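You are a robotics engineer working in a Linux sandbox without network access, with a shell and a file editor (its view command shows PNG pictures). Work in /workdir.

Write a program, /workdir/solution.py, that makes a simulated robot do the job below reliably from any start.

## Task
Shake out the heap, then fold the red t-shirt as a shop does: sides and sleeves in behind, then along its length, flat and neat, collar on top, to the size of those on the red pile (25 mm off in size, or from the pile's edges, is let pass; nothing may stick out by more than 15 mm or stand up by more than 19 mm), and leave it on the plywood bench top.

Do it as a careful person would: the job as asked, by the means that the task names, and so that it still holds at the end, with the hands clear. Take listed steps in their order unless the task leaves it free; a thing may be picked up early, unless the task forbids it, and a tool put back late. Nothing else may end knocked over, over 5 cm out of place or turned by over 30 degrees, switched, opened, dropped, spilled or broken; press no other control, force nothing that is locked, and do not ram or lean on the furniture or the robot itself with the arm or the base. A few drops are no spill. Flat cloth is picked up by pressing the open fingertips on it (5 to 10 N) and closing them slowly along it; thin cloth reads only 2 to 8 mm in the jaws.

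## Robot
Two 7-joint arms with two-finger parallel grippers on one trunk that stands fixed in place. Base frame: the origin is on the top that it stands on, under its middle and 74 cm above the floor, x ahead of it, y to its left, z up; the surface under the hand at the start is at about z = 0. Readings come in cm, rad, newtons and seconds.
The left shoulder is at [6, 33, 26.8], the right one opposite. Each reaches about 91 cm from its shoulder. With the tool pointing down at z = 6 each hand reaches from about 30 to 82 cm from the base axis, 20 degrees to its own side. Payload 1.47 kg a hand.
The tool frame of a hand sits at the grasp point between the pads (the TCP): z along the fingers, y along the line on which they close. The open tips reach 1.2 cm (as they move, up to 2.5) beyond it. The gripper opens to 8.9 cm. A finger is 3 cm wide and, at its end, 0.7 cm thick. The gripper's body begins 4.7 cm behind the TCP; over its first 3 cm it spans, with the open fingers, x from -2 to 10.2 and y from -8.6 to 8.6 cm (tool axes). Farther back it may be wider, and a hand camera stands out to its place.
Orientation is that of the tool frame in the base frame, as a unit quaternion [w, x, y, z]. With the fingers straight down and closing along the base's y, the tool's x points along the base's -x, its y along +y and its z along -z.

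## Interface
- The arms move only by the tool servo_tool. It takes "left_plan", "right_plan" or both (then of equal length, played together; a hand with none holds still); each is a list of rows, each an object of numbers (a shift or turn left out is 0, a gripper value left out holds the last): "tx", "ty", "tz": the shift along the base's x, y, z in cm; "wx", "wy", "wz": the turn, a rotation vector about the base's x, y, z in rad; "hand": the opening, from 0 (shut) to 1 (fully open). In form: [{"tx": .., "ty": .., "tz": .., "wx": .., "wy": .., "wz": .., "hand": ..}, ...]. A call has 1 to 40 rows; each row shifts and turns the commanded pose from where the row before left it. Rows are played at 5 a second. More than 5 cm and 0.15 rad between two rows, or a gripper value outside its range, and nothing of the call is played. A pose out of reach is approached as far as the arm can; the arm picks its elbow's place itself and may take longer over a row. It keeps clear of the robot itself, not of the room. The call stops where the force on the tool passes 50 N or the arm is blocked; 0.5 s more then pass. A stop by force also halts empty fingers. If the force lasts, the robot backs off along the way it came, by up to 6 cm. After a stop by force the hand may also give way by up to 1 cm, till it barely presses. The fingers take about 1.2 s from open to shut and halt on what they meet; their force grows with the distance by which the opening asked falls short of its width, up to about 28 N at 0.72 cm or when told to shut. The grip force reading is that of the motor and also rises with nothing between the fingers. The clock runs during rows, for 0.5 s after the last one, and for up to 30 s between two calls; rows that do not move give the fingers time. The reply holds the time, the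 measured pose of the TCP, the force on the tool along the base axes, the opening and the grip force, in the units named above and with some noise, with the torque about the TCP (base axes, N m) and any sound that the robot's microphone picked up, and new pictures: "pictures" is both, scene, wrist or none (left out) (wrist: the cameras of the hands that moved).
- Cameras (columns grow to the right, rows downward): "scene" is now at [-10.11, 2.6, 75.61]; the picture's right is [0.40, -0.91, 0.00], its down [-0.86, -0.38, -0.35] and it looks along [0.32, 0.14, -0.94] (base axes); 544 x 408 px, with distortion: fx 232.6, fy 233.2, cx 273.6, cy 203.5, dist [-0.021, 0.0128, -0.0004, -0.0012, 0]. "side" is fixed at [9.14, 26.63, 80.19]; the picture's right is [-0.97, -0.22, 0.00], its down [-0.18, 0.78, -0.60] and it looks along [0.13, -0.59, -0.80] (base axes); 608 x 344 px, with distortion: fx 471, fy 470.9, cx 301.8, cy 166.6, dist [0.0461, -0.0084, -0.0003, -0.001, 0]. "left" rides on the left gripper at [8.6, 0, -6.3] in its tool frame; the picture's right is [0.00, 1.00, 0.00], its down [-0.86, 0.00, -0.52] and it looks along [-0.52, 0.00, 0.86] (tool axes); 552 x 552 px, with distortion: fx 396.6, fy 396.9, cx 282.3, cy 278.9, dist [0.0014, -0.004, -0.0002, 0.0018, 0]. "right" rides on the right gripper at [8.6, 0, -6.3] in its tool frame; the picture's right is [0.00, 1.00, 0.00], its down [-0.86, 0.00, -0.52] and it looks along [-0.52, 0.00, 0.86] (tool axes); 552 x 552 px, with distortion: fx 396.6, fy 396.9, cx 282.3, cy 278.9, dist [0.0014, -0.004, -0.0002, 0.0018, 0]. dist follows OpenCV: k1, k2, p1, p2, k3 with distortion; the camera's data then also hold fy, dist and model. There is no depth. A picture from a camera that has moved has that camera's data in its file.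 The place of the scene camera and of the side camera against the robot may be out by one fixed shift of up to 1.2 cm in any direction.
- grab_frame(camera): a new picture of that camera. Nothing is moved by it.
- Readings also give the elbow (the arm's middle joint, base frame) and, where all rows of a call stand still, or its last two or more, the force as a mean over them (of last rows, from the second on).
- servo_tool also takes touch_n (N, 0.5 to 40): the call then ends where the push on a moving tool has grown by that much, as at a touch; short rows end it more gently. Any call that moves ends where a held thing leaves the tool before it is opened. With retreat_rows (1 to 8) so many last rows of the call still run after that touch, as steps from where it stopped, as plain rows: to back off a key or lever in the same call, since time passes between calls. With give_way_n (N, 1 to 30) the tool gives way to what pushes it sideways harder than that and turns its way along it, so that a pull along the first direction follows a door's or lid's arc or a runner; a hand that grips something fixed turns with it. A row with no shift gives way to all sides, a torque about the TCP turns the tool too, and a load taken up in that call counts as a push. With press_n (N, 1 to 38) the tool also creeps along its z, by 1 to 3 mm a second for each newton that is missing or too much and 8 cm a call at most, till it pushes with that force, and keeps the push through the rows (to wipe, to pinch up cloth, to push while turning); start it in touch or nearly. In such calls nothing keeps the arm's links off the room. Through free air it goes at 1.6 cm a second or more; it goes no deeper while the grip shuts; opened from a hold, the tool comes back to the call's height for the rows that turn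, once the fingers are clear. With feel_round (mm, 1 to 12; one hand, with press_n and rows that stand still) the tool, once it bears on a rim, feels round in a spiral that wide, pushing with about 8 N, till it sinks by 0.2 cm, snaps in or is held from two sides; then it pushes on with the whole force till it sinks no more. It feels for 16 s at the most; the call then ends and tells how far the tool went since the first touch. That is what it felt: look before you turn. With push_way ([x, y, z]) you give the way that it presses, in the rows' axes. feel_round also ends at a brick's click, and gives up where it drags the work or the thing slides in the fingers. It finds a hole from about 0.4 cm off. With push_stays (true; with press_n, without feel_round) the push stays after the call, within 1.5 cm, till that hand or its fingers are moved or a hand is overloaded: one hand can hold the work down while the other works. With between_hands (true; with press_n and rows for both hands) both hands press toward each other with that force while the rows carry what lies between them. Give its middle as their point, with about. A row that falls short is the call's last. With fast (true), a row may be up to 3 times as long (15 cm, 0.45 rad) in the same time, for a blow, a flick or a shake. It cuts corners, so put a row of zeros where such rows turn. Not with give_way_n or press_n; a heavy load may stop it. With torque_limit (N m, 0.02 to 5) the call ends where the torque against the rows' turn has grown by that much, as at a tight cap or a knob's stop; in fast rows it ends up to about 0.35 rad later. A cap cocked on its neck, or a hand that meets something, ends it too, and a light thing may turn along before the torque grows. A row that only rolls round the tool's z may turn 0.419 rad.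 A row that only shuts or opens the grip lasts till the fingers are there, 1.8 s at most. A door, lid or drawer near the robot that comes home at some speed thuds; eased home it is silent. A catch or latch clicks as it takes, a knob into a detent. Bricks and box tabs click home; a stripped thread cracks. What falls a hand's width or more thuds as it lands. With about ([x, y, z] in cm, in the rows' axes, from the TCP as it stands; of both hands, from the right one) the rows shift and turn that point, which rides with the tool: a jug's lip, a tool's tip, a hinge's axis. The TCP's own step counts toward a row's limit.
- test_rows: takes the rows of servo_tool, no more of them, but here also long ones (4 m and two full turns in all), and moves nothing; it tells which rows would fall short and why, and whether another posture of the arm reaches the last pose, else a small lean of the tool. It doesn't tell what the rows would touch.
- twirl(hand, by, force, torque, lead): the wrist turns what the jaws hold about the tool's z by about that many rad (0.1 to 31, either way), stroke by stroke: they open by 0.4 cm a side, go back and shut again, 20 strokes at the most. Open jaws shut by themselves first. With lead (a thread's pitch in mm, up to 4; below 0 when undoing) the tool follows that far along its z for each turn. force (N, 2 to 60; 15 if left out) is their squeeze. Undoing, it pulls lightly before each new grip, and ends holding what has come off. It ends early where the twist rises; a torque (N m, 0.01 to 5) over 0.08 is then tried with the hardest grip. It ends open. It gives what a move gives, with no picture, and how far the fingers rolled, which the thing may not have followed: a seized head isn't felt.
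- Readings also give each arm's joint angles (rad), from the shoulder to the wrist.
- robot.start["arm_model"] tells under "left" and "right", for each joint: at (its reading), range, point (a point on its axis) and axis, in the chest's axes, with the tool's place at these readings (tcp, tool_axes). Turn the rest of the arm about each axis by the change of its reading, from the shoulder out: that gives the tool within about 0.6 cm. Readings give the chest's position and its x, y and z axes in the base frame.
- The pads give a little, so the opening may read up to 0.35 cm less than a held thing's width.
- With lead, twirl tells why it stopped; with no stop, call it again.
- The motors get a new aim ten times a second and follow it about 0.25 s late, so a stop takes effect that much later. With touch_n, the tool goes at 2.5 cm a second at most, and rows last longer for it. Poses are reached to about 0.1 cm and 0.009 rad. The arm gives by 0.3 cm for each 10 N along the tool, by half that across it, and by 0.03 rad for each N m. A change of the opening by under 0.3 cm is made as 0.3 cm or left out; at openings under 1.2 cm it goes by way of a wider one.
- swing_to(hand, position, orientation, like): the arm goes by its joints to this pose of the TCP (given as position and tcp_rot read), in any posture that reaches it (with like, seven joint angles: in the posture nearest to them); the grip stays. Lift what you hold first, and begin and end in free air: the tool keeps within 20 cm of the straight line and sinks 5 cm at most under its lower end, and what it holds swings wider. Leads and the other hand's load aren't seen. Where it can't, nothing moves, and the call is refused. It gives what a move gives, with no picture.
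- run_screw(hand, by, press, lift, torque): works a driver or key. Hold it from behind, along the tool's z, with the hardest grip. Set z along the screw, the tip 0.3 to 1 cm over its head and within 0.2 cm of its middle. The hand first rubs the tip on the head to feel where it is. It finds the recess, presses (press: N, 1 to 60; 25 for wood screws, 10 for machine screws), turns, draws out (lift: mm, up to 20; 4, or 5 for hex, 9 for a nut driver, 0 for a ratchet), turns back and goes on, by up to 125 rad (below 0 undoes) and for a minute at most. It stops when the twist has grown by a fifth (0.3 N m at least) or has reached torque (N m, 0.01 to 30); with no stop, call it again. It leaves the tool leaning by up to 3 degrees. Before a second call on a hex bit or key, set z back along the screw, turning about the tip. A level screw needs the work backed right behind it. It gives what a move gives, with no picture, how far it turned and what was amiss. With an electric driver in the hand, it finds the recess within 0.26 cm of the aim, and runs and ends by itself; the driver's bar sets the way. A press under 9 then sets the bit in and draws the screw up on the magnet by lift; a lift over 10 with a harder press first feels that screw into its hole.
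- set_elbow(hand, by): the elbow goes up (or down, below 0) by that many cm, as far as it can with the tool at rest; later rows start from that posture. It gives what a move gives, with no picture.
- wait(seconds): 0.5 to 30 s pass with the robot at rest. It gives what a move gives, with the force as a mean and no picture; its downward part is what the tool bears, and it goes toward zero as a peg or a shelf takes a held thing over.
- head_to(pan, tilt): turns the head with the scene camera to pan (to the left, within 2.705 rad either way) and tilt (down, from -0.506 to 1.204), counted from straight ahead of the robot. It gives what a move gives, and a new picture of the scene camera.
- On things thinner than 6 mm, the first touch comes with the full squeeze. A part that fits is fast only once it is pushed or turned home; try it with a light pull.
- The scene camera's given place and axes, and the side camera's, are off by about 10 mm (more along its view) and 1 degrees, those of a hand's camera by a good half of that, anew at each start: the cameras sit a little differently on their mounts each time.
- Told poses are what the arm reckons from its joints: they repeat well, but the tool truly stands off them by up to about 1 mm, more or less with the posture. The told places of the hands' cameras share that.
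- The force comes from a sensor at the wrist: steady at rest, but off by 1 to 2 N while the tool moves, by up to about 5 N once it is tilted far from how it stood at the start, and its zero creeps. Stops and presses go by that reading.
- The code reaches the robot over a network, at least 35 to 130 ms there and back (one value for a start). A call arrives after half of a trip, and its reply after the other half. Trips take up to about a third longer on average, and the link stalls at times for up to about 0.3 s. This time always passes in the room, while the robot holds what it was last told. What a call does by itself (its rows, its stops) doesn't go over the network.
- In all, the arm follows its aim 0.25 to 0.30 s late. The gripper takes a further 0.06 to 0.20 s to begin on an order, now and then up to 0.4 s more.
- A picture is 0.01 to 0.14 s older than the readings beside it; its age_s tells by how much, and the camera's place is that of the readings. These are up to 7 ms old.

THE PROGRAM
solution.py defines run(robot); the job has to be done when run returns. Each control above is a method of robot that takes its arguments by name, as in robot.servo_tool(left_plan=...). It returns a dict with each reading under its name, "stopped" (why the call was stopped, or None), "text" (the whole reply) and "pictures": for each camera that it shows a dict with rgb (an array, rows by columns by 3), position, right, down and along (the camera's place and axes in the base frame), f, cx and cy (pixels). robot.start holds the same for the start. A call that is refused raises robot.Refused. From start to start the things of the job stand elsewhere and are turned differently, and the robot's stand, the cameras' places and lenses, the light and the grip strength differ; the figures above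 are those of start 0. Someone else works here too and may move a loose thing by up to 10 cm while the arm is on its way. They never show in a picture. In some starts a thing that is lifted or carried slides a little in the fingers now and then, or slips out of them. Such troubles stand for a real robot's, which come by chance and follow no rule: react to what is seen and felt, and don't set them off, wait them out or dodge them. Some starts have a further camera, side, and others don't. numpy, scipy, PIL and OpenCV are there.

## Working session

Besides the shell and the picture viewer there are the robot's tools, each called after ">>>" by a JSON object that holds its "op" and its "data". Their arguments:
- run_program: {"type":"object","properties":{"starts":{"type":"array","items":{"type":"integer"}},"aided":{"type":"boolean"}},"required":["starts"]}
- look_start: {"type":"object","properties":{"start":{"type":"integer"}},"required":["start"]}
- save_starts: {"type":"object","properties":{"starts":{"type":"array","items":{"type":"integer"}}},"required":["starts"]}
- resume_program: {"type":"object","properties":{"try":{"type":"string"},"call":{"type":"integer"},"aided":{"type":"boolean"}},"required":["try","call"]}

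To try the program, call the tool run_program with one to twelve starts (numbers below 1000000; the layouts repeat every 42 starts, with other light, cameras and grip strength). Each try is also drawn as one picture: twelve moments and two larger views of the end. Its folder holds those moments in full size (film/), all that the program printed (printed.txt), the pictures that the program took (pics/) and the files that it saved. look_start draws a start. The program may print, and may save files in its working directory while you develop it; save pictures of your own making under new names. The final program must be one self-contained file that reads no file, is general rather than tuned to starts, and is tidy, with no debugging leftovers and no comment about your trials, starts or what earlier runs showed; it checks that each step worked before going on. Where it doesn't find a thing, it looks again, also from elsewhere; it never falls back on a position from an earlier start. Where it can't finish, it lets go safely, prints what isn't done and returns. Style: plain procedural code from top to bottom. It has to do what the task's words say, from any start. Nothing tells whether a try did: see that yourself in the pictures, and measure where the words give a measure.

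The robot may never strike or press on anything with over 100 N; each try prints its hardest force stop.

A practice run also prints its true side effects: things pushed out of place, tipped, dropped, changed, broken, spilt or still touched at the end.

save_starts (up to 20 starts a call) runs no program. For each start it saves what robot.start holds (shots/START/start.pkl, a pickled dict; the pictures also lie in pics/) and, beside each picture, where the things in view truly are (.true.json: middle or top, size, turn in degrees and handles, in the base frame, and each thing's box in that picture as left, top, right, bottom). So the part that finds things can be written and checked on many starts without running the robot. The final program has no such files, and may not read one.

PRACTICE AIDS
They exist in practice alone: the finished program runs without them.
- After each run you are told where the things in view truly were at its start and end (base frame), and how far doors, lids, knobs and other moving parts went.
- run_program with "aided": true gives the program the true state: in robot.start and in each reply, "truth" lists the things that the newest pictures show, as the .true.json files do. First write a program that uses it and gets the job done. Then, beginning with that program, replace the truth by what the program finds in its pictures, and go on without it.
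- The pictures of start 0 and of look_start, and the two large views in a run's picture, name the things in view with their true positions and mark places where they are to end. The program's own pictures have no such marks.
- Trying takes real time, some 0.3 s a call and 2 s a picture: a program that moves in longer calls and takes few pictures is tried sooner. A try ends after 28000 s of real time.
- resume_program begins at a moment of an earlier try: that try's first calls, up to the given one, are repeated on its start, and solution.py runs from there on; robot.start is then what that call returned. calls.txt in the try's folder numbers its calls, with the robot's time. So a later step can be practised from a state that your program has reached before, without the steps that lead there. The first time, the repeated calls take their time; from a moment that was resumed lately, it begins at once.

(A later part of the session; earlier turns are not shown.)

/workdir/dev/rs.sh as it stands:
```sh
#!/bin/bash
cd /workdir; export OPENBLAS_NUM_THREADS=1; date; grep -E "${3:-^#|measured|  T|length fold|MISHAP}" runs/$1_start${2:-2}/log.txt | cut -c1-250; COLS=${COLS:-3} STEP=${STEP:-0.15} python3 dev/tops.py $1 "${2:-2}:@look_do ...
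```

```bash
cd /workdir; cat dev/p/3_survey.py dev/p/4_shirt.py dev/x_full.py
```

```text
# ---------------------------------------------------------------- the bench and the things on it

def look_round(robot, height):
    """Pictures of the whole bench from the hands' cameras."""
    pictures = []
    for eye, target in (((50, 24), (34, 8)), ((48, 32), (24, 55)), ((50, 33), (52, 72)), ((52, 26), (68, 16))):
        leg = {hand: view_pose(hand, (eye[0], eye[1] * SIDE[hand], height), (target[0], target[1] * SIDE[hand], 0)) for hand in HANDS}
        pictures += move(robot, dict(leg, open=dict.fromkeys(HANDS, 0.0), rows=6), pictures="wrist").values()
    return pictures


def open_ahead(pictures, far):
    """Whether two pictures agree on a floor beyond the bench's far edge; if not, a wall is taken to stand there."""
    floor = grid(np.arange(far + 25, far + 90), np.arange(-40, 40), -74.0)
    layers = [sample(picture, brightness(picture), floor) for picture in pictures]
    layers = [cv2.GaussianBlur(layer, (7, 7), 1.5) for layer in layers]
    layers = [layer - cv2.blur(layer, (11, 1)) for layer in layers]
    both = np.isfinite(layers[0] + layers[1])
    log('  floor', both.sum(), np.corrcoef(layers[0][both], layers[1][both])[0, 1].round(2), layers[0][both].std().round(4))  # DEV
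    return both.sum() > 500 and np.corrcoef(layers[0][both], layers[1][both])[0, 1] > 0.5


def find_things(pictures):
    """Note the bench's edges, and return roughly where the heap, the pile and the basket (or None) are."""
    ROOM["wood"] = {picture["name"]: np.percentile(warmth(picture)[:320][red(picture)[:320] == 0], 65) for picture in pictures[:2]}
    points = grid(np.arange(-10, 90, 0.5), np.arange(-110, 110, 0.5), 0.0)
    x, y = points[..., 0], points[..., 1]
    greys, reds = merged(pictures, grey, points), merged(pictures, red, points)
    top = blobs(cleaned((greys < 0.3) | (np.isnan(greys) & (x < 25) & (abs(y) < 48)), 7), 4000)
    if not top:
        raise Mishap("the bench was not seen")
    far = np.percentile(np.where(top[0], x, 0).max(0)[abs(y[0]) < 40], 60)
    spans = [np.percentile(y[top[0] & (abs(x - strip) < 4)], [0.5, 99.5]) for strip in (4.0, far - 6)]
    ends = np.array([max(spans[0][0], spans[1][0]), min(spans[0][1], spans[1][1])])
    ROOM.update(far=far, ends=ends, open_ahead=open_ahead(pictures[-2:], far))
    ROOM["low"][1], ROOM["high"][1] = ends
    ROOM["low"][0], ROOM["high"][0] = (-20.0, far + 40) if ROOM["open_ahead"] else (-32.0, far - 0.5)
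    on_bench = (x < far - 1.5) & (y > ends[0] + 1) & (y < ends[1] - 1)
    cloths = [points[blob] for blob in blobs(cleaned((reds > 0.5) & on_bench, 7), 800)[:2]]
    if len(cloths) < 2:
        raise Mishap("the heap and the pile were not both seen")
    heap, pile = sorted(cloths, key=len)
    baskets = blobs(cleaned((greys > 0.6) & on_bench & (x > 10), 21), 800)
    DEV['maps'] = greys, reds  # DEV
    return heap, pile, points[baskets[0]] if baskets else None


def top_of(pictures, quality, near, heights):
    """The rectangle of a thing's top, at the one of the heights where the pictures agree best on its outline."""
    xs, ys = near[0] + np.arange(-30, 30, 0.3), near[1] + np.arange(-26, 26, 0.3)
    masks = []
    for picture in pictures:
        rows, columns = np.indices(picture["rgb"].shape[:2])[:, ::4, ::4]
        ray = rays(picture, np.stack([columns, rows], -1))
        foot = picture["position"] - ray * picture["position"][2] / np.minimum(ray[:, 2:], -0.01)
        inside = (foot[:, 0] < ROOM["far"] - 1) & (abs(foot[:, 1] - ROOM["ends"].mean()) < np.ptp(ROOM["ends"]) / 2 - 1)
        inside = cv2.resize(inside.reshape(rows.shape).astype(np.uint8), picture["rgb"].shape[1::-1], interpolation=cv2.INTER_NEAREST)
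        masks.append(np.where(inside | (quality is red), quality(picture), np.nan))
    layers = [np.array([sample(picture, mask, grid(xs, ys, z)) for picture, mask in zip(pictures, masks)]) for z in heights]
    best = int(np.argmin([np.nanmean(abs(layer[0] - layer[-1])) for layer in layers]))
    parts = blobs(cleaned((layers[best] > 0.5).any(0) & ~(layers[best] < 0.5).any(0), 11), 3000)
    if not parts:
        raise Mishap("a thing on the bench was not seen from close by")
    points = grid(xs, ys, heights[best])
    part = min(parts, key=lambda part: np.linalg.norm(points[part].mean(0)[:2] - near[:2]))
    return dict(rectangle(points[part]), top=heights[best])


def look_closely(robot, near, level=0.0, height=55.0):
    """Two pictures of a place on the bench from above."""
    hand = "left" if near[1] > 0 else "right"
    outward = unit((near - shoulder_of(hand)) * [1, 1, 0])
    eye = at_height(near + outward * max(6.0, 44.0 - np.linalg.norm((near - shoulder_of(hand))[:2])), height)
    p, R = view_pose(hand, eye, at_height(near, level + 5.0))
    aside = 6.0 * np.cross(UP, outward)
    first = move(robot, {hand: (p + aside, R), OTHER[hand]: rest_pose(OTHER[hand]), "open": {hand: 0.0}}, pictures="wrist")
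    return [first[hand], move(robot, {hand: (p - aside, R), "rows": 4}, pictures="wrist")[hand]]


def survey(robot):
    """Find the bench, the heap, the pile and the basket, and measure the last two."""
    heap, pile, basket = find_things(look_round(robot, 56.0 + 4 * ROOM["rounds"]))
    log('  bench', ROOM['far'], ROOM['ends'], ROOM['open_ahead'], 'heap', heap.mean(0), len(heap), 'pile', pile.mean(0), len(pile), 'basket', None if basket is None else basket.mean(0))  # DEV
    pile_side = int(pile[:, 1].mean() > heap[:, 1].mean())
    beyond = ROOM["ends"][1 - pile_side] + np.array([4.0, 60.0]) * (1 - 2 * pile_side)
    set_box("beyond", np.c_[[-20.0, 90.0], beyond], 6.0)
    set_box("further", np.c_[[-20.0, 90.0], beyond + 10 * (1 - 2 * pile_side)], 45.0)
    ROOM["high" if pile_side == 0 else "low"][1] = beyond[1]
    set_box("shirt", heap, 15.0, 1.0)
    ROOM["heap"] = flat(heap.mean(0))
    ROOM["pile"] = top_of(look_closely(robot, pile.mean(0)), red, pile.mean(0), np.arange(1.0, 10.0, 0.4))
    set_box("pile", ROOM["pile"]["corners"], ROOM["pile"]["top"] + 3.0, 1.0)
    ROOM["basket"] = None if basket is None else top_of(look_closely(robot, basket.mean(0)), grey, basket.mean(0), np.arange(4.0, 14.0, 0.4))
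    log('  pile', {k: np.round(v, 1).tolist() for k, v in ROOM['pile'].items() if k != 'corners'}, '\n  basket', {k: np.round(v, 2).tolist() for k, v in ROOM['basket'].items() if k != 'corners'}, '\n ', [(t['centre'], t['yaw']) for t in (truth('folded'), truth('washing')) if t])  # DEV


def plan_work():
    """Choose where the shirt is spread, the hand on the collar's side, and between which limits the last fold is to end.

    The folded shirt ends where its hem lay, next to the pile and clear of the basket's place.
    """
    basket, (low, high) = ROOM["basket"], ROOM["boxes"]["pile"]
    side = np.sign(ROOM["ends"].sum() - low[1] - high[1])
    first, last = (high[1] + 3, ROOM["ends"][1] - 2) if side > 0 else (low[1] - 3, ROOM["ends"][0] + 2)
    size = ROOM["pile"]["length"] + 1.0, ROOM["pile"]["width"] + 0.2
    clear = side * (side * basket["corners"][:, 1]).min() if basket else last
    ROOM.update(free=sorted([first, last]), size=size, collar=HANDS[int(side < 0)],
                middle=between(0.0, sorted([first + 3 * side, last]), LENGTH / 2 + 1),
                last=np.array([first + side, clear - side * (size[0] + 3)])[::int(side)],
                lay_end=ROOM["far"] - 3.5 if ROOM["open_ahead"] else min(ROOM["far"] - 9.0, 63.0))
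    log('  work', {k: np.round(ROOM[k], 1).tolist() for k in ('free', 'size', 'middle', 'lay_end', 'last')})  # DEV


# ---------------------------------------------------------------- making room

def find_basket(robot, near):
    """Where the basket stands now, close to near, the middle of its foot."""
    basket, pictures = ROOM["basket"], look_closely(robot, near, near[2])
    size = np.round(np.array([basket["width"], basket["length"]]) / 0.3).astype(int)
    finds = []
    for height, turn in product([0.0] if near[2] < 2 else near[2] - np.array([0.0, 1.3, 2.6]), np.radians(np.arange(-24, 25, 3))):
        R = turn_about(UP, turn) @ np.array([basket["axis"], np.cross(UP, basket["axis"]), UP]).T
        points = at_height(near, height) + grid(np.arange(-30, 30, 0.3), np.arange(-27, 27, 0.3), basket["top"]) @ R.T
        layer = np.nan_to_num(merged(pictures, grey, points) - 0.6)
        sums = [cv2.boxFilter(layer, -1, (size + more).tolist(), normalize=False, borderType=cv2.BORDER_CONSTANT) for more in (-10, 0, 10)]
        score = (2 * sums[1] - sums[0] - sums[2]) / (10 * size.sum())
        finds.append((score.max(), points.reshape(-1, 3)[score.argmax()] - basket["top"] * UP, R[:, 0]))
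    score, foot, axis = max(finds, key=lambda find: find[0])
    log('  basket at', round(score, 2), foot, np.degrees(np.arctan2(axis[1], axis[0])).round(), (truth('washing') or {}).get('centre'))  # DEV
    if score < 0.35:
        raise Mishap("the basket was not seen")
    return foot, axis


def basket_way(foot, goal):
    """Where the basket's foot goes on a way round the front of the bench, a little above what lies beneath."""
    half = np.ptp(ROOM["basket"]["corners"], axis=0) / 2
    front = max(ROOM["far"] - half[0] - 4.0, foot[0], goal[0])
    corners = np.array([foot[:2], [front, foot[1]], [front, goal[1]], goal[:2]])
    along = np.r_[0, np.cumsum(np.linalg.norm(np.diff(corners, axis=0), axis=1))]
    steps = np.linspace(0, along[-1], int(along[-1] / 6.0) + 2)
    way = np.c_[np.interp(steps, along, corners[:, 0]), np.interp(steps, along, corners[:, 1]), np.full(len(steps), 2.5)]
    for name in ("pile", "shirt"):
        low, high = ROOM["boxes"][name]
        above = ((way[:, :2] + half > low[:2]) & (way[:, :2] - half < high[:2])).all(1)
        for step in steps[above]:
            way[:, 2] = np.maximum(way[:, 2], high[2] + 2.0 - 0.7 * over(abs(steps - step) - 7.0))
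    return way


def carry_basket(robot, foot, axis, goal):
    """Take the basket by its rim and set the middle of its foot on goal. Gives where the foot came to rest."""
    basket = ROOM["basket"]
    way = np.r_[[foot], basket_way(foot, goal), [goal + 2.5 * UP]]
    choices = []
    for hand, side, turn in np.ndindex(2, 2, 2):
        hand, rim, jaws = HANDS[hand], (1 - 2 * side) * np.cross(UP, axis), (1 - 2 * turn) * np.cross(UP, axis)
        R = np.array([np.cross(UP, jaws), jaws, -UP]).T
        places = way + rim * (basket["width"] / 2 - 0.6) + (basket["top"] - 1.8) * UP
        cost, _, joints = strain(hand, places, np.broadcast_to(R, (len(way), 3, 3)))
        choices.append((cost.max() + 0.2 * abs(joints[:, 6]).max(), hand, places, R))
    cost, hand, places, R = min(choices, key=lambda choice: choice[0])
    log('  basket choices', [round(float(c[0]), 1) for c in choices], 'heights', way[:, 2])  # DEV
    aside = easy_pose(OTHER[hand], (40.0, -34.0 * SIDE[hand], 62.0))
    move(robot, {hand: (places[0] + 18 * UP, R), OTHER[hand]: aside, "open": {hand: 5.0}})
    move(robot, {hand: (places[0] + 6 * UP, R), "step": 4.0})
    move(robot, {hand: (places[0], R), "step": 0.5}, touch_n=8.0)
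    if NOW["stopped"] or not (move(robot, {"open": {hand: 0.0}}) or holds(hand)):
        raise Mishap("the basket's rim was missed")
    move(robot, *[{hand: (p, R), "step": 8.0} for p in places[1:-1]], {hand: (places[-1], R), "step": 3.0})
    move(robot, {hand: shifted(hand, -5.0 * UP), "step": 0.5}, touch_n=7.0)
    foot = foot + pose(hand)[0] - places[0]
    log('  set down at', foot)  # DEV
    move(robot, {"open": {hand: 5.0}, "rows": 3}, {hand: shifted(hand, 16 * UP), "step": 6.0})
    return foot


def move_basket(robot, near, goal):
    """Bring the basket from about near to goal. Gives where it was taken up, and where it stands."""
    origin = None
    for _ in range(5):
        try:
            near, axis = find_basket(robot, near)
            if np.linalg.norm((near - goal)[:2]) < 3.0:
                return near if origin is None else origin, near
            if origin is None or np.linalg.norm((near - origin)[:2]) < 12.0:
                origin = near
            near = carry_basket(robot, near, axis, goal)
        except Mishap as mishap:
            print("Trying again:", mishap)
            log('MISHAP', mishap)  # DEV
            hand = min(HANDS, key=lambda hand: tips(hand)[2])
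            if holds(hand):
                move(robot, {hand: shifted(hand, -12.0 * UP), "step": 0.5}, touch_n=7.0)
            if tips(hand)[2] < 25 and np.linalg.norm((tips(hand) - near)[:2]) > 22:
                near = at_height(tips(hand), 0.0)
            move(robot, *release())
    raise Mishap("the basket could not be moved")


# ---------------------------------------------------------------- reading the lying shirt
# Places on the bench are complex numbers here, x + iy; so are places on the shirt: up from the hem + i * across.

CUT = np.array([0, 24.2j, 40 + 24.3j, 38.2 + 28.8j, 50 + 37j, 62 + 21.4j, 67.2 + 10j, 68.7 + 8.2j, 67.1 + 5.5j, 66.4])   # half the outline
FRONT_NECK = np.array([[58.7 - 1j, 58.9 + 2j, 60.25 + 4.7j, 63.2 + 7.6j], [60.9 - 1j, 61.1 + 1.7j, 62.1 + 3.8j, 64.2 + 5.7j]])
SLEEVE_SEAM = np.array([[60.5 + 21j, 56 + 20.5j, 50 + 20.8j, 44.5 + 22.3j]])


def flat(p):
    return np.asarray(p)[..., 0] + 1j * np.asarray(p)[..., 1]


def solid(z, height=0.0):
    return np.stack(np.broadcast_arrays(np.real(z), np.imag(z), height), -1).astype(float)


def traced(corners):
    """Points 1 cm apart round a clockwise outline, and the outward direction at each."""
    corners = np.r_[corners, corners[0]]
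    along = np.r_[0, np.cumsum(abs(np.diff(corners)))]
    points = np.interp(np.arange(0.5, along[-1]), along, corners)
    ahead = np.roll(points, -1) - np.roll(points, 1)
    return points, 1j * ahead / (abs(ahead) + 1e-9)


OUTLINE, OUTWARD = traced(np.r_[CUT, CUT[-2:0:-1].conj()])
TELLING = np.where(OUTLINE.real > 60, 1.0, np.where(abs(OUTLINE.imag) > 24.2, 0.7, 0.4))   # how much a part tells of the shirt's place


def shirt_in(pictures):
    """The places on the bench that the shirt covers, and its rim as far as that is in view; None if it is not seen."""
    points = grid(np.arange(5.0, ROOM["far"] + 8, 0.25), np.arange(*ROOM["ends"], 0.25), 0.4)
    low, high = ROOM["boxes"]["pile"]
    reds = np.where(((points > low - 1.0) & (points < high + 1.0)).all(-1), np.nan, merged(pictures, red, points))
    parts = blobs(cleaned(reds > 0.45, 3), 1000)
    if not parts:
        return None
    mask, places = parts[0].astype(np.uint8), flat(points)
    columns, rows = max(cv2.findContours(mask, cv2.RETR_EXTERNAL, cv2.CHAIN_APPROX_NONE)[0], key=len)[::-1, 0].T
    rim, outward = traced(cv2.blur(np.c_[places[rows, columns].real, places[rows, columns].imag], (1, 3)) @ [1, 1j])
    cells = (rim - places[0, 0]) / 0.25
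    cells = np.round(cells.real).astype(int), np.round(cells.imag).astype(int)
    seen = cv2.dilate(np.isnan(reds).astype(np.uint8), np.ones((7, 7), np.uint8))[cells] == 0
    disc = cv2.getStructuringElement(cv2.MORPH_ELLIPSE, (41, 41)).astype(np.float32)
    fill = cv2.filter2D(mask.astype(np.float32), -1, disc / disc.sum(), borderType=cv2.BORDER_CONSTANT)[cells]
    if seen.sum() < 20:
        return None
    return {"places": places[parts[0]], "rim": rim[seen], "outward": outward[seen], "fill": fill[seen], "seen": seen.mean(), "pictures": pictures}


def settle(shirt, weights, origin, turn):
    """Shift and turn the weighted parts of the outline onto the rim. Gives the new origin and turn, and how well each point fits."""
    points, outward = OUTLINE[weights > 0], OUTWARD[weights > 0]
    fits = np.zeros(len(OUTLINE))
    for reach in (3.0, 3.0, 2.0, 2.0, 1.5, 1.5):
        placed = origin + turn * points
        gaps = abs(placed[:, None] - shirt["rim"]) + 6 * over(abs(turn * outward[:, None] - shirt["outward"]) - 0.45)
        nearest = gaps.argmin(1)
        fits[weights > 0] = 1 / (1 + (gaps.min(1) / reach) ** 4)
        normal, pivot, trust = shirt["outward"][nearest].conj(), placed.mean(), (weights * fits)[weights > 0]
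        effects = np.c_[normal.real, -normal.imag, (0.05j * (placed - pivot) * normal).real]
        step = np.linalg.solve(effects.T * trust @ effects + 0.3 * np.eye(3), effects.T * trust @ ((shirt["rim"][nearest] - placed) * normal).real)
        origin, turn = pivot + step[0] + 1j * step[1] + (origin - pivot) * np.exp(0.05j * step[2]), turn * np.exp(0.05j * step[2])
    return origin, turn, fits


def placings(shirt):
    """The likeliest ways in which the whole outline may lie along parts of the rim, as origin and turn."""
    pivot = 50.0
    needed = shirt["outward"][:, None] / OUTWARD
    rim, point = np.indices(needed.shape).reshape(2, -1)
    steps = np.round(np.degrees(np.angle(needed.ravel())) / 4).astype(int)
    corner, votes = shirt["rim"].mean() - 60 - 60j, np.zeros(90 * 120 * 120)
    for slant in range(-4, 5):
        step = (steps + slant) % 90
        place = shirt["rim"][rim] - np.exp(1j * np.radians(4 * np.arange(90)))[step] * (OUTLINE[point] - pivot) - corner
        cell = (step * 120 + np.clip(place.real, 0, 119).astype(int)) * 120 + np.clip(place.imag, 0, 119).astype(int)
        votes += np.bincount(cell, TELLING[point], len(votes))
    votes = np.array([cv2.GaussianBlur(layer, (0, 0), 1.0)[3:-3, 3:-3] for layer in votes.reshape(90, 120, 120).astype(np.float32)])
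    found = []
    for _ in range(6):
        step, row, column = np.unravel_index(votes.argmax(), votes.shape)
        turn = np.exp(1j * np.radians(4 * step))
        found.append((corner + row + 3.5 + 1j * (column + 3.5) - pivot * turn, turn))
        votes[np.arange(step - 4, step + 5) % 90, max(row - 9, 0):row + 10, max(column - 9, 0):column + 10] = 0
    return found


def seam_depth(pictures, origin, turn, side, seams):
    """How much darker the cloth is along seams of one side than close beside them, in percent."""
    lines = np.array([np.interp(np.linspace(0, 3, 25), range(4), seam.real + 1j * side * seam.imag) for seam in seams])
    beside = 0.5j * np.exp(1j * np.angle(np.gradient(lines, axis=1))).ravel()
    shifts = flat(grid(np.arange(-0.9, 1.0, 0.15), np.arange(-0.9, 1.0, 0.15), 0)).reshape(-1, 1)
    depths = [0.0]
    for picture in pictures:
        left, on, right = (sample(picture, log_colours(picture)[..., 0], solid(origin + turn * (lines.ravel() + shifts + k * beside), 0.4)) for k in (-1, 0, 1))
        dips = np.nan_to_num(100 * (np.minimum(left, right) - on), nan=-1.0)
        depths.append(np.median(dips, axis=1).max())
    return max(depths)


def read_cut(shirt):
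    """How the shirt lies, if its collar and a shoulder lie open: its origin, its turn, and how well each shoulder is seen."""
    finds = []
    for start in placings(shirt):
        origin, turn, whole = settle(shirt, TELLING, *start)
        origin, turn, fits = settle(shirt, 1.0 * (OUTLINE.real > 55), origin, turn)
        shoulders = {side: fits[(side * OUTLINE.imag > 0) & (OUTLINE.real > 61)].mean() for side in (1, -1)}
        seam = max(seam_depth(shirt["pictures"], origin, turn, side, SLEEVE_SEAM) for side in (1, -1))
        if max(shoulders.values()) > 0.75:
            finds.append((whole @ TELLING + 3 * min(seam, 6.0), {"origin": origin, "turn": turn, "shoulders": shoulders}))
    log('  cuts', [(round(f[0]), np.round(list(f[1]['shoulders'].values()), 2).tolist()) for f in sorted(finds, key=lambda f: -f[0])[:4]])  # DEV
    score, cut = max(finds, key=lambda find: find[0], default=(0, None))
    return cut if score > 70 else None


def read_spread(shirt):
    """How the shirt lies across the bench: its origin, its turn, the side that is near, and that side's corner of the hem."""
    side, line = SIDE[ROOM["collar"]], ROOM["size"][1] / 2
    top = (OUTLINE.real > 62.5) & (side * OUTLINE.imag > -9)
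    weights = top + 0.15 * ((OUTLINE.real > 55) & (side * OUTLINE.imag > 19))
    highest = shirt["rim"][(side * shirt["rim"].imag).argmax()]
    starts = [(highest + shift - turn * 67.5, turn)
              for turn in 1j * side * np.exp(1j * np.radians([-20, -10, 0, 10, 20])) for shift in np.arange(-12.0, 13.0, 4.0)]
    origin, turn, fits = max((settle(shirt, weights, *start) for start in starts), key=lambda find: find[2] @ weights)
    corner = corner_of(shirt, 1j * side * (-1.0 + 0.8j * side))[0]
    ring = shirt["rim"][abs(abs(shirt["rim"] - corner) - (24.2 - line + DEV['var']['taper'])) < 1.0]
    hem, inward = edge_at(shirt, min(ring, key=lambda place: side * ((place - corner) / turn).imag, default=corner))
    shoulder = origin + turn * (62.9 + 1j * side * (line - 0.3))
    log('  spread', np.round(origin, 1), np.degrees(np.angle(turn)).round(1), 'fits', fits[top].mean().round(2), 'hem', np.round([corner, hem, (hem - origin) / turn, inward], 1), 'length', round(abs(shoulder - hem) + 2.5, 1))  # DEV
    if fits[top].mean() < 0.7:
        raise Mishap("the shirt does not lie spread out")
    return {"origin": origin, "turn": turn, "side": side, "shoulder": shoulder, "hem": hem + 2.0 * inward, "corner": corner, "shirt": shirt}


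def corner_of(shirt, way):
    """The corner of the lying shirt that is farthest along way, the sharper the better, and the direction from it inward."""
    tip = shirt["rim"][((shirt["rim"] / way).real * abs(way) - 14 * shirt["fill"]).argmax()]
    return edge_at(shirt, tip)


def edge_at(shirt, place):
    """The point of the shirt's rim that is nearest to a place, and the direction from it inward."""
    tip = shirt["rim"][abs(shirt["rim"] - place).argmin()]
    inward = shirt["places"][abs(shirt["places"] - tip) < 6.0].mean() - tip
    return tip, inward / abs(inward)


def measure(shirt, along):
    """The rectangle of the folded shirt, whose collar points about along: its middle, direction and size, and what sticks out."""
    for _ in range(2):
        rim, outward = shirt["rim"] / along, shirt["outward"] / along
        flanks = [rim[side * outward.imag > 0.9] for side in (1, -1)]
        if min(map(len, flanks)) < 15:
            raise Mishap("the shirt has no straight sides")
        along *= np.exp(1j * np.mean([np.polyfit(flank.real, flank.imag, 1)[0] for flank in flanks]))
    rim, outward = shirt["rim"] / along, shirt["outward"] / along
    reaches = [(rim / way).real[(outward / way).real > 0.7] for way in (1, -1, 1j, -1j)]
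    if min(map(len, reaches)) < 10:
        raise Mishap("the shirt has no square ends")
    top, bottom, left, right = (np.percentile(reach, share) for reach, share in zip(reaches, (90, 50, 50, 50)))
    beyond = max((rim / way).real.max() - edge for way, edge in zip((1, -1, 1j, -1j), (top, bottom, left, right)))
    log('  measured', np.round([top + bottom, left + right, beyond], 1), 'turn', np.degrees(np.angle(along)).round(1), 'spreads', [np.round(np.percentile(r, [0, 10, 90, 100]) - np.median(r), 1).tolist() for r in reaches])  # DEV
    return {"middle": along * (top - bottom + 1j * (left - right)) / 2, "along": along, "length": top + bottom, "width": left + right, "beyond": beyond}


def put_down(robot):
    """Bring down whatever hangs from the hands, so that it can be let go."""
    if any(holds(hand) and tips(hand)[2] > 25 for hand in HANDS):
        keys = [{hand: solid(40.0 + 1j * (ROOM["middle"] + 20.0 * SIDE[hand]), 14.0 if holds(hand) else 40.0) for hand in HANDS}]
        move(robot, *lead(keys, 8.0))


BASE = dict(stretch=2.0, more=-0.3, height=-3.5, extra=1.5, longer=1.5, taper=0.0, cameras=0j, near=True, inset=2.2, opening=3.6, stretch2=1.0, speed=9.0, shift=8.0, pause=False)


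def draw_lots():
    rng = DEV['rng']
    DEV['var'] = dict(stretch=float(rng.choice([2.0, 3.0])), more=-2.0, height=float(rng.choice([15.0, 20.0, 26.0])), extra=float(rng.choice([5.0, 9.0])),
                      inset=float(rng.choice([2.2, 3.5])), opening=float(rng.choice([3.6, 4.5])), stretch2=float(rng.choice([0.3, 1.0])))
    log(DEV['var'])


def fold_shirt(robot):
    near, shaken = ROOM["heap"], False
    for _ in range(8):
        try:
            if _time.time() - DEV['r0'] > 2700: break  # DEV
            draw_lots()  # DEV
            put_down(robot)
            shirt, grips = find_shirt(robot, near), None
            near = 42.0 + 1j * ROOM["middle"]
            for _ in range(4):
                cut = read_cut(shirt) if shaken else None
                grips = cut and shoulder_grips(shirt, cut)
                if grips:
                    break
                if _time.time() - DEV['r0'] > 2500: return None  # DEV
                shirt, shaken = shake_out(robot, shirt, cut), True
            else:
                raise Mishap("the shoulders were not found")
            cut = spread(robot, grips)
            if neck_seam(robot, cut) < 2.0:
                cut = turn_over(robot, cut)
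                neck_seam(robot, cut)
            return fold_length(robot, fold_sides(robot, cut))
        except Mishap as mishap:
            log('MISHAP', mishap)  # DEV
            print("Starting again:", mishap)


def run(robot):
    robot = Logged(robot)
    NOW.update(robot.start)
    DEV['rng'] = np.random.default_rng(int(robot.start['pictures']['scene']['rgb'].sum()))
    ROOM.update(arms=robot.start["arm_model"], rounds=0, missed=[], low=np.array([-20., -60, -0.5]), high=np.array([66., 51, 200]), boxes={'pole': (np.array([-12., -4, 0]), np.array([6., 4, 80]))})
    for hand in sorted(HANDS, key=lambda hand: SIDE[hand] * pose(hand)[0][1]):
        swing(robot, hand, *rest_pose(hand))
    survey(robot)
    plan_work()
    basket, pile = ROOM['basket'], ROOM['pile']
    home, parked = move_basket(robot, basket['middle'], at_height(pile['middle'], pile['top'] + 1.0))
    set_box('basket', basket['corners'] + (parked - basket['middle'])[:2], parked[2] + basket['top'])
    NOW.update(robot.head_to(pan=np.radians(0.4 * ROOM['middle']), tilt=0.8))
    del ROOM['boxes']['shirt']
    DEV['pics'] = 'both'
    DEV['r0'] = _time.time()
    package = fold_shirt(robot)
    if package:
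        look_closely(robot, solid(package['middle']), height=40.0)
        hand = HANDS[int(package['middle'].imag < 0)]
        look_at(robot, hand, solid(package['middle'] + 38j * SIDE[hand], 17.0), package['middle'])
        move(robot, {hand: rest_pose(hand) for hand in HANDS})
        del ROOM['boxes']['basket']
        set_box('shirt', solid(package['middle'] + np.array([-19 - 15j, 19 + 15j])), 8.0, 1.0)
        move_basket(robot, parked, home)
        move(robot, {hand: rest_pose(hand) for hand in HANDS})
```

```bash
cd /workdir; dev/rs.sh 022 2 '^#|measured|  T|length fold|MISHAP|flap|spread'; tail -20 runs/022_start2/log.txt | cut -c1-250
```

```text
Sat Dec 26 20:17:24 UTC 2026
#0 [    0 cpu 0.3] 168.2 start   
    T [[32.4, -39.0, 0.9], [54.5, -31.3, 1.7], [46.6, 21.4, 1.4], [23.1, 11.6, 0.1]] neck [51.6, 27.1, 0.2] open 0.69 top 4.9 box  
#1 [   10 cpu 0.4] 172.1 12rows pinch<lift_by_fold<turn_over   
#2 [   31 cpu 0.4] 175.2 4rows pinch<lift_by_fold<turn_over   
#3 [   75 cpu 0.8] 180.8 22rows carry<turn_over   
#4 [   97 cpu 0.8] 184.1 13rows carry<turn_over   
#5 [  112 cpu 0.9] 188.1 12rows look_down<find_shirt<turn_over   
    T [[59.0, -35.1, 0.2], [31.3, -32.3, 0.2], [22.2, 19.7, 0.1], [45.7, 19.6, 0.8]] neck [56.1, 32.5, 0.2] open 0.73 top 2.9 box  
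#6 [  115 cpu 1.0] 189.8 1rows look_down<find_shirt<turn_over   
    T [[59.0, -35.1, 0.2], [31.3, -32.3, 0.2], [22.2, 19.7, 0.1], [45.7, 19.6, 0.8]] neck [56.1, 32.5, 0.2] open 0.73 top 2.9 box  
  spread (50.3-34.3j) 84.9 fits 0.98 hem [30.1-32.2j 40.8-33.3j  0.2 +9.5j  0.1 +1.j ] length 65.4
  flap [23. +17.9j 32.7-30.j ] (38.3+29.6j) 1.235844136160594
#7 [  119 cpu 1.2] 192.8 10rows pinch<flip<fold_flap   
#8 [  141 cpu 1.2] 196.0 4rows pinch<flip<fold_flap   
#9 [  169 cpu 1.4] 199.4 13rows carry<flip<fold_flap   
#10 [  192 cpu 1.4] 203.2 11rows look_down<find_shirt<fold_flap   
    T [[57.8, -34.9, 0.3], [40.6, -31.3, 1.4], [49.6, 19.8, 1.3], [45.2, 19.2, 0.8]] neck [55.5, 32.0, 0.2] open 0.55 top 3.7 box [[40.2, 31.2, 1.5], [37.4, -32.6, 0.3], [66.7, -35.1, 1.0], [65.6, 32.4, 0.4]] 
  measured [67.5 29.3  1.2] turn 88.2 spreads [[-1.7, -0.8, 1.1, 1.6], [-0.4, -0.3, 1.1, 1.2], [-1.6, -0.6, 0.3, 0.4], [-1.4, -0.2, 0.3, 0.5]]
#11 [  207 cpu 1.5] 207.2 11rows pinch<flip<fold_over   
#12 [  227 cpu 1.6] 209.9 4rows pinch<flip<fold_over   
    l [23.0, 18.44, 3.39] F [-0.1, 0.0, 0.8] w 4.01/0.1 q [0.9, -0.2, -0.1, 2.9, -0.3, 0.7, -0.4] el [6, 33, 57] off 0 tilt 20
    r [32.68, -30.64, 3.54] F [-0.2, -0.1, 0.6] w 3.96/0.1 q [0.1, -0.2, 0.1, 2.9, -0.6, 0.6, -0.8] el [7, -32, 57] off 1 tilt 20
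#8 [  141 cpu 1.2] 196.0 4rows pinch<flip<fold_flap   
    l [23.0, 18.3, 3.11] F [-0.64, 0.41, 6.24] w 0.31/27.6 q [0.9, -0.2, -0.1, 2.9, -0.4, 0.7, -0.4] el [6, 33, 57] off 0 tilt 20
    r [32.87, -30.54, 3.0] F [0.23, 0.48, 5.59] w 0.41/27.8 q [0.1, -0.1, 0.1, 2.9, -0.6, 0.6, -0.8] el [8, -32, 56] off 0 tilt 20
#9 [  169 cpu 1.4] 199.4 13rows carry<flip<fold_flap   
      yawed [-7, -17] fingers [[-0.0, 0.0], [-0.2, 0.1]] jaws [-10, -15]
    l [50.69, 19.27, 4.57] F [0.2, 0.0, 0.4] w 0.31/27.7 q [0.8, 0.3, -0.5, 2.2, 0.3, 0.6, -1.6] el [18, 25, 53] off 4 tilt 0
    r [40.93, -31.57, 4.45] F [-0.2, 0.1, -0.1] w 0.36/27.5 q [0.1, 0.1, -0.1, 2.5, 0.1, 0.8, -1.4] el [15, -32, 55] off 0 tilt 13
#10 [  192 cpu 1.4] 203.2 11rows look_down<find_shirt<fold_flap   
    l [36.92, 15.99, 57.53] F [1.1, -0.2, 0.2] w 3.53/0.0 q [0.7, -0.5, 0.0, 1.6, -0.3, 1.6, 0.6] el [-1, 38, 55] off 0 tilt 26
    r [37.19, -16.02, 57.52] F [0.1, -0.2, 0.4] w 3.48/0.1 q [-0.0, -0.5, 0.4, 1.6, 0.0, 1.6, 0.3] el [-5, -31, 54] off 9 tilt 26
    T [[57.8, -34.9, 0.3], [40.6, -31.3, 1.4], [49.6, 19.8, 1.3], [45.2, 19.2, 0.8]] neck [55.5, 32.0, 0.2] open 0.55 top 3.7 box [[40.2, 31.2, 1.5], [37.4, -32.6, 0.3], [66.7, -35.1, 1.0], [65.6, 32.4, 0.4]] 
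  measured [67.5 29.3  1.2] turn 88.2 spreads [[-1.7, -0.8, 1.1, 1.6], [-0.4, -0.3, 1.1, 1.2], [-1.6, -0.6, 0.3, 0.4], [-1.4, -0.2, 0.3, 0.5]]
#11 [  207 cpu 1.5] 207.2 11rows pinch<flip<fold_over   
    l [40.32, 28.67, 3.34] F [0.2, 0.5, 0.5] w 4.01/0.0 q [0.6, 0.1, -0.5, 2.5, 0.3, 0.7, 0.4] el [14, 30, 55] off 2 tilt 13
    r [65.16, 28.14, 3.57] F [-0.2, -0.4, -0.1] w 4.01/0.1 q [0.7, 1.5, 0.6, 0.4, -1.0, 0.7, 0.7] el [26, -12, 23] off 2 tilt 39
#12 [  227 cpu 1.6] 209.9 4rows pinch<flip<fold_over   
    l [40.58, 28.71, 3.09] F [0.59, -0.37, 5.86] w 0.41/27.7 q [0.6, 0.1, -0.5, 2.5, 0.3, 0.7, 0.3] el [15, 30, 55] off 2 tilt 13
    r [65.44, 28.09, 3.28] F [0.23, -1.09, 4.85] w 0.29/27.9 q [0.7, 1.6, 0.5, 0.4, -1.0, 0.7, 0.7] el [26, -11, 22] off 2 tilt 40
```

View /workdir/dev/t.png

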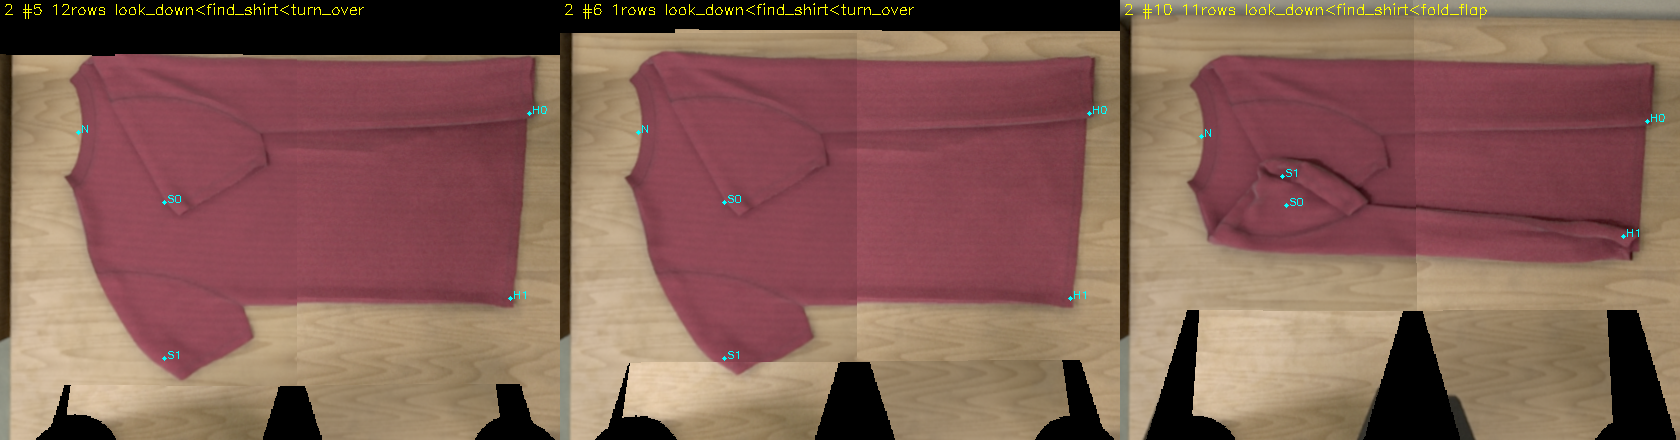

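```bash
cd /workdir; sed -n '/^def fold_length/,$p' dev/p_018/5_cloth.py; sed -n '/^def fold_length/,$p' dev/p_016/5_cloth.py; for s in 0 2 13 17 1 3; do echo == $s; grep -n -E "length fold|measured|stretch|fold_length" -A0 runs/017_start$s/log.txt | cut -c1-260; grep -A14 "length fold" runs/017_start$s/log.txt | grep -E "  T|carry" | cut -c1-200; done; ls runs
```

```text
def fold_length(robot, strip):
    """Lift the strip a little where it is to fold, and draw that fold on over the hem, so that the hem's half rolls in beneath."""
    length, along, side = ROOM["size"][0], strip["along"], SIDE[ROOM["collar"]]
    fold = strip["middle"] + along * (strip["length"] / 2 - length + 0.5)
    roll, height = 2 * (strip["length"] - length) + DEV['var']['extra'], DEV['var']['height']
    start = fold + along * min(height - DEV['var']['shift'], 44.0 - side * fold.imag)
    travel = side * (start.imag - between(start.imag - side * (roll - height), ROOM["last"], 0.0))
    height = np.clip(roll - travel, height, 34.0)
    near = HANDS[int(start.imag - side * travel / 2 > 0)]
    outward = -1j * side * along * (strip["width"] / 2 - DEV['var']['inset'])
    log('  length fold', near, np.round([fold, start], 1), round(travel, 1), round(height, 1))  # DEV
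    pinch(robot, {near: (fold - outward, along), OTHER[near]: (fold + outward, along)}, DEV['var']['opening'], cameras=1.0)
    line = flat(tips("left") - tips("right"))
    span, line = abs(line) + DEV['var']['stretch2'], line / abs(line)
    stops = [(0.0, height, 0.0), (travel - height + 3.0, height - 3.0, 0.0), (travel - 4.0, 4.5, 0.5), (travel, 2.4, 0.6)]
    carry(robot, [level(span, start - by * along, z, line, jaws=KEPT, lean=lean * along, pause=by == 0 and DEV['var']['pause']) for by, z, lean in stops], DEV['var']['speed'])
    return measure(find_shirt(robot, start - (travel - length / 2) * along, -0.6 * along), along)
def fold_length(robot, strip):
    """Lift the strip where it is to fold, turn it, and lay it down with the collar's half on top."""
    length, along = ROOM["size"][0], strip["along"]
    fold = strip["middle"] + along * (strip["length"] / 2 - length - 0.5)
    inward = 1j * along * np.sign((1j * along).real) * (strip["width"] / 2 - DEV['var']['inset'])
    choices = [({near: (fold - inward, along), OTHER[near]: (fold + inward, along)}, near) for near in HANDS]
    log('  length fold', [round(float(pinch_poses(grips, 1.0)[1]), 1) for grips, near in choices], 'along', np.round(along, 2))  # DEV
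    grips, near = min(choices, key=lambda choice: pinch_poses(choice[0], 1.0)[1] - SIDE[choice[1]] * along.imag)
    pinch(robot, grips, DEV['var']['opening'], cameras=1.0)
    line = flat(tips("left") - tips("right"))
    span, line, way = abs(line) + DEV['var']['stretch2'], line / abs(line), -np.sign(SIDE[near] * along.imag)
    home = min(ROOM["lay_end"] - length / 2 + 1.0, 43.0) + 1j * ROOM["last"]
    start, end = home - way * (length / 2 + DEV['var']['pull2']), home + way * length / 2
    early = np.clip((abs(fold.imag) - 12.0) / 45.0, 0.0, 0.5)   # far to one side, the near hand has to get out from under the other arm
    keys = []
    for t, height in [(0.0, 15.0), (early, length + 6.0)] + [(t, length + 5.0) for t in np.linspace(early, 1, 6)[1:]]:
        keys.append(level(span, fold + (t - min(t, early)) / (1 - early) * (start - fold), height, line * (1j / line) ** t, jaws=KEPT, pause=t == 1))
    for t, height in ((0.06, length + 0.5), (0.5, 0.53 * length), (0.94, 4.0), (1.0, 2.2)):
        keys.append(level(span, start + t * (end - start), height, jaws=KEPT, lean=-0.7 * t * way, step=4.0))
    carry(robot, keys, 7.0)
    return measure(find_shirt(robot, home, way), -way + 0j)
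== 0
82:{'stretch': 2.0, 'more': -2.0, 'height': 26.0, 'extra': 9.0, 'inset': 3.5, 'opening': 3.6, 'stretch2': 1.0}
--
275:  measured [67.5 24.5  4.7] turn 92.8 spreads [[-1.7, -1.1, 3.8, 4.4], [-2.9, -0.3, 0.3, 0.4], [-16.5, -2.5, 3.1, 4.7], [-1.6, -0.8, 0.2, 0.4]]
276:  length fold left [43.7 +1.6j 42.6+24.5j] 53.9 26.0
277:#76 [ 3607 cpu 13.5] 266.9 11rows pinch<fold_length<fold_shirt   
--
280:#77 [ 3667 cpu 13.5] 273.2 4rows pinch<fold_length<fold_shirt   
--
283:#78 [ 3703 cpu 13.8] 277.1 11rows carry<fold_length<fold_shirt   
--
288:#79 [ 3746 cpu 13.9] 282.3 18rows carry<fold_length<fold_shirt   
--
293:#80 [ 3762 cpu 14.0] 286.9 15rows look_down<find_shirt<fold_length   
--
297:  measured [39.2 26.7  3.3] turn 99.9 spreads [[-2.1, -1.4, 0.5, 0.9], [-0.3, -0.2, 0.8, 1.1], [-2.0, -1.5, 0.6, 0.9], [-4.5, -3.0, 3.0, 3.3]]
#78 [ 3703 cpu 13.8] 277.1 11rows carry<fold_length<fold_shirt   
    T [[36.9, 10.6, 0.5], [56.8, 11.6, 0.1], [40.0, 25.7, 0.3], [46.5, 26.3, 2.1]] neck [41.8, 32.7, 0.2] open 0.21 top 27.3 box  
#79 [ 3746 cpu 13.9] 282.3 18rows carry<fold_length<fold_shirt   
== 2
84:{'stretch': 2.0, 'more': -2.0, 'height': 15.0, 'extra': 9.0, 'inset': 2.2, 'opening': 3.6, 'stretch2': 1.0}
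--
222:  measured [67.9 26.2  1.2] turn 90.0 spreads [[-1.6, -0.6, 1.1, 1.4], [-0.3, -0.3, 0.7, 1.0], [-0.5, -0.5, 0.5, 1.2], [-0.7, -0.3, 0.5, 0.5]]
223:  length fold left [42.1-2.1j 42.1+9.9j] 57.3 15.0
224:#61 [ 2836 cpu 9.7] 192.1 11rows pinch<fold_length<fold_shirt   
--
227:#62 [ 2956 cpu 9.8] 198.4 4rows pinch<fold_length<fold_shirt   
--
230:#63 [ 3007 cpu 10.0] 201.0 5rows carry<fold_length<fold_shirt   
--
235:#64 [ 3104 cpu 10.2] 206.4 19rows carry<fold_length<fold_shirt   
--
240:#65 [ 3133 cpu 10.3] 211.4 17rows look_down<find_shirt<fold_length   
--
244:  measured [37.1 26.4  1.6] turn 90.8 spreads [[-1.3, -0.5, 1.1, 1.5], [-0.3, -0.2, 0.3, 0.4], [-0.2, -0.2, 1.4, 1.6], [-0.4, -0.2, 0.2, 0.5]]
#63 [ 3007 cpu 10.0] 201.0 5rows carry<fold_length<fold_shirt   
    T [[36.0, -15.2, 0.3], [45.9, -13.3, 0.1], [35.2, 19.6, 0.1], [50.1, 18.7, 0.5]] neck [41.0, 31.4, 0.2] open 0.36 top 15.9 box  
#64 [ 3104 cpu 10.2] 206.4 19rows carry<fold_length<fold_shirt   
== 13
82:{'stretch': 2.0, 'more': -2.0, 'height': 20.0, 'extra': 5.0, 'inset': 2.2, 'opening': 4.5, 'stretch2': 1.0}
--
259:  measured [67.2 26.8  1.4] turn 89.2 spreads [[-2.2, -1.3, 0.8, 1.3], [-1.3, -0.9, 0.3, 0.5], [-0.4, -0.2, 1.1, 1.4], [-2.7, -2.4, 1.1, 1.4]]
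260:  length fold left [42.8 -2.1j 43.1+14.9j] 50.7 20.0
261:#70 [ 3015 cpu 10.8] 228.3 9rows pinch<fold_length<fold_shirt   
--
264:#71 [ 3110 cpu 10.9] 234.6 4rows pinch<fold_length<fold_shirt   
--
267:#72 [ 3149 cpu 11.2] 237.0 7rows carry<fold_length<fold_shirt   
--
272:#73 [ 3215 cpu 11.3] 240.9 16rows carry<fold_length<fold_shirt   
--
277:#74 [ 3235 cpu 11.4] 245.8 16rows look_down<find_shirt<fold_length   
--
281:  measured [37.9 29.   0.7] turn 93.3 spreads [[-3.1, -2.4, 0.3, 0.6], [-1.4, -0.8, 0.5, 0.7], [-1.3, -0.5, 0.3, 0.4], [-1.2, -0.6, 0.5, 0.6]]
#72 [ 3149 cpu 11.2] 237.0 7rows carry<fold_length<fold_shirt   
    T [[41.6, -0.3, 0.4], [44.9, 0.9, 0.2], [39.2, 17.7, 0.1], [49.1, 20.3, 1.6]] neck [41.5, 33.1, 0.2] open 0.29 top 20.9 box  
#73 [ 3215 cpu 11.3] 240.9 16rows carry<fold_length<fold_shirt   
== 17
83:{'stretch': 3.0, 'more': -2.0, 'height': 20.0, 'extra': 9.0, 'inset': 2.2, 'opening': 4.5, 'stretch2': 0.3}
== 1
83:{'stretch': 3.0, 'more': -2.0, 'height': 26.0, 'extra': 9.0, 'inset': 3.5, 'opening': 4.5, 'stretch2': 1.0}
== 3
83:{'stretch': 2.0, 'more': -2.0, 'height': 15.0, 'extra': 9.0, 'inset': 3.5, 'opening': 4.5, 'stretch2': 0.3}
004_start11
005_start1
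006_start1
006_start16
006_start2
006_start3
007_start1
007_start11
007_start13
007_start16
007_start19
007_start2
007_start3
007_start5
008_start0
008_start1
008_start11
008_start15
008_start17
008_start19
008_start21
008_start23
008_start25
008_start28
008_start39
008_start6
009_start0
009_start1
009_start11
009_start15
009_start17
009_start19
009_start2
009_start21
009_start23
009_start39
009_start5
009_start6
010_start0
010_start1
010_start11
010_start15
010_start17
010_start19
010_start2
010_start21
010_start23
010_start39
010_start5
010_start6
011_start15
011_start19
011_start21
011_start23
011_start39
011_start57
011_start61
011_start63
011_start65
011_start81
012_start0
012_start1
012_start11
012_start15
012_start17
012_start19
012_start2
012_start21
012_start23
012_start39
012_start5
012_start6
013_start1
014_start2
015_start0
015_start1
015_start11
015_start15
015_start17
015_start19
015_start2
015_start21
015_start23
015_start39
015_start5
015_start6
016_start0
016_start1
016_start11
016_start15
016_start17
016_start19
016_start2
016_start21
016_start23
016_start39
016_start5
016_start6
017_start0
017_start1
017_start11
017_start13
017_start17
017_start2
017_start21
017_start23
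017_start25
017_start3
017_start5
017_start6
018_start2
019_start2
020_start2
021_start2
022_start2
```

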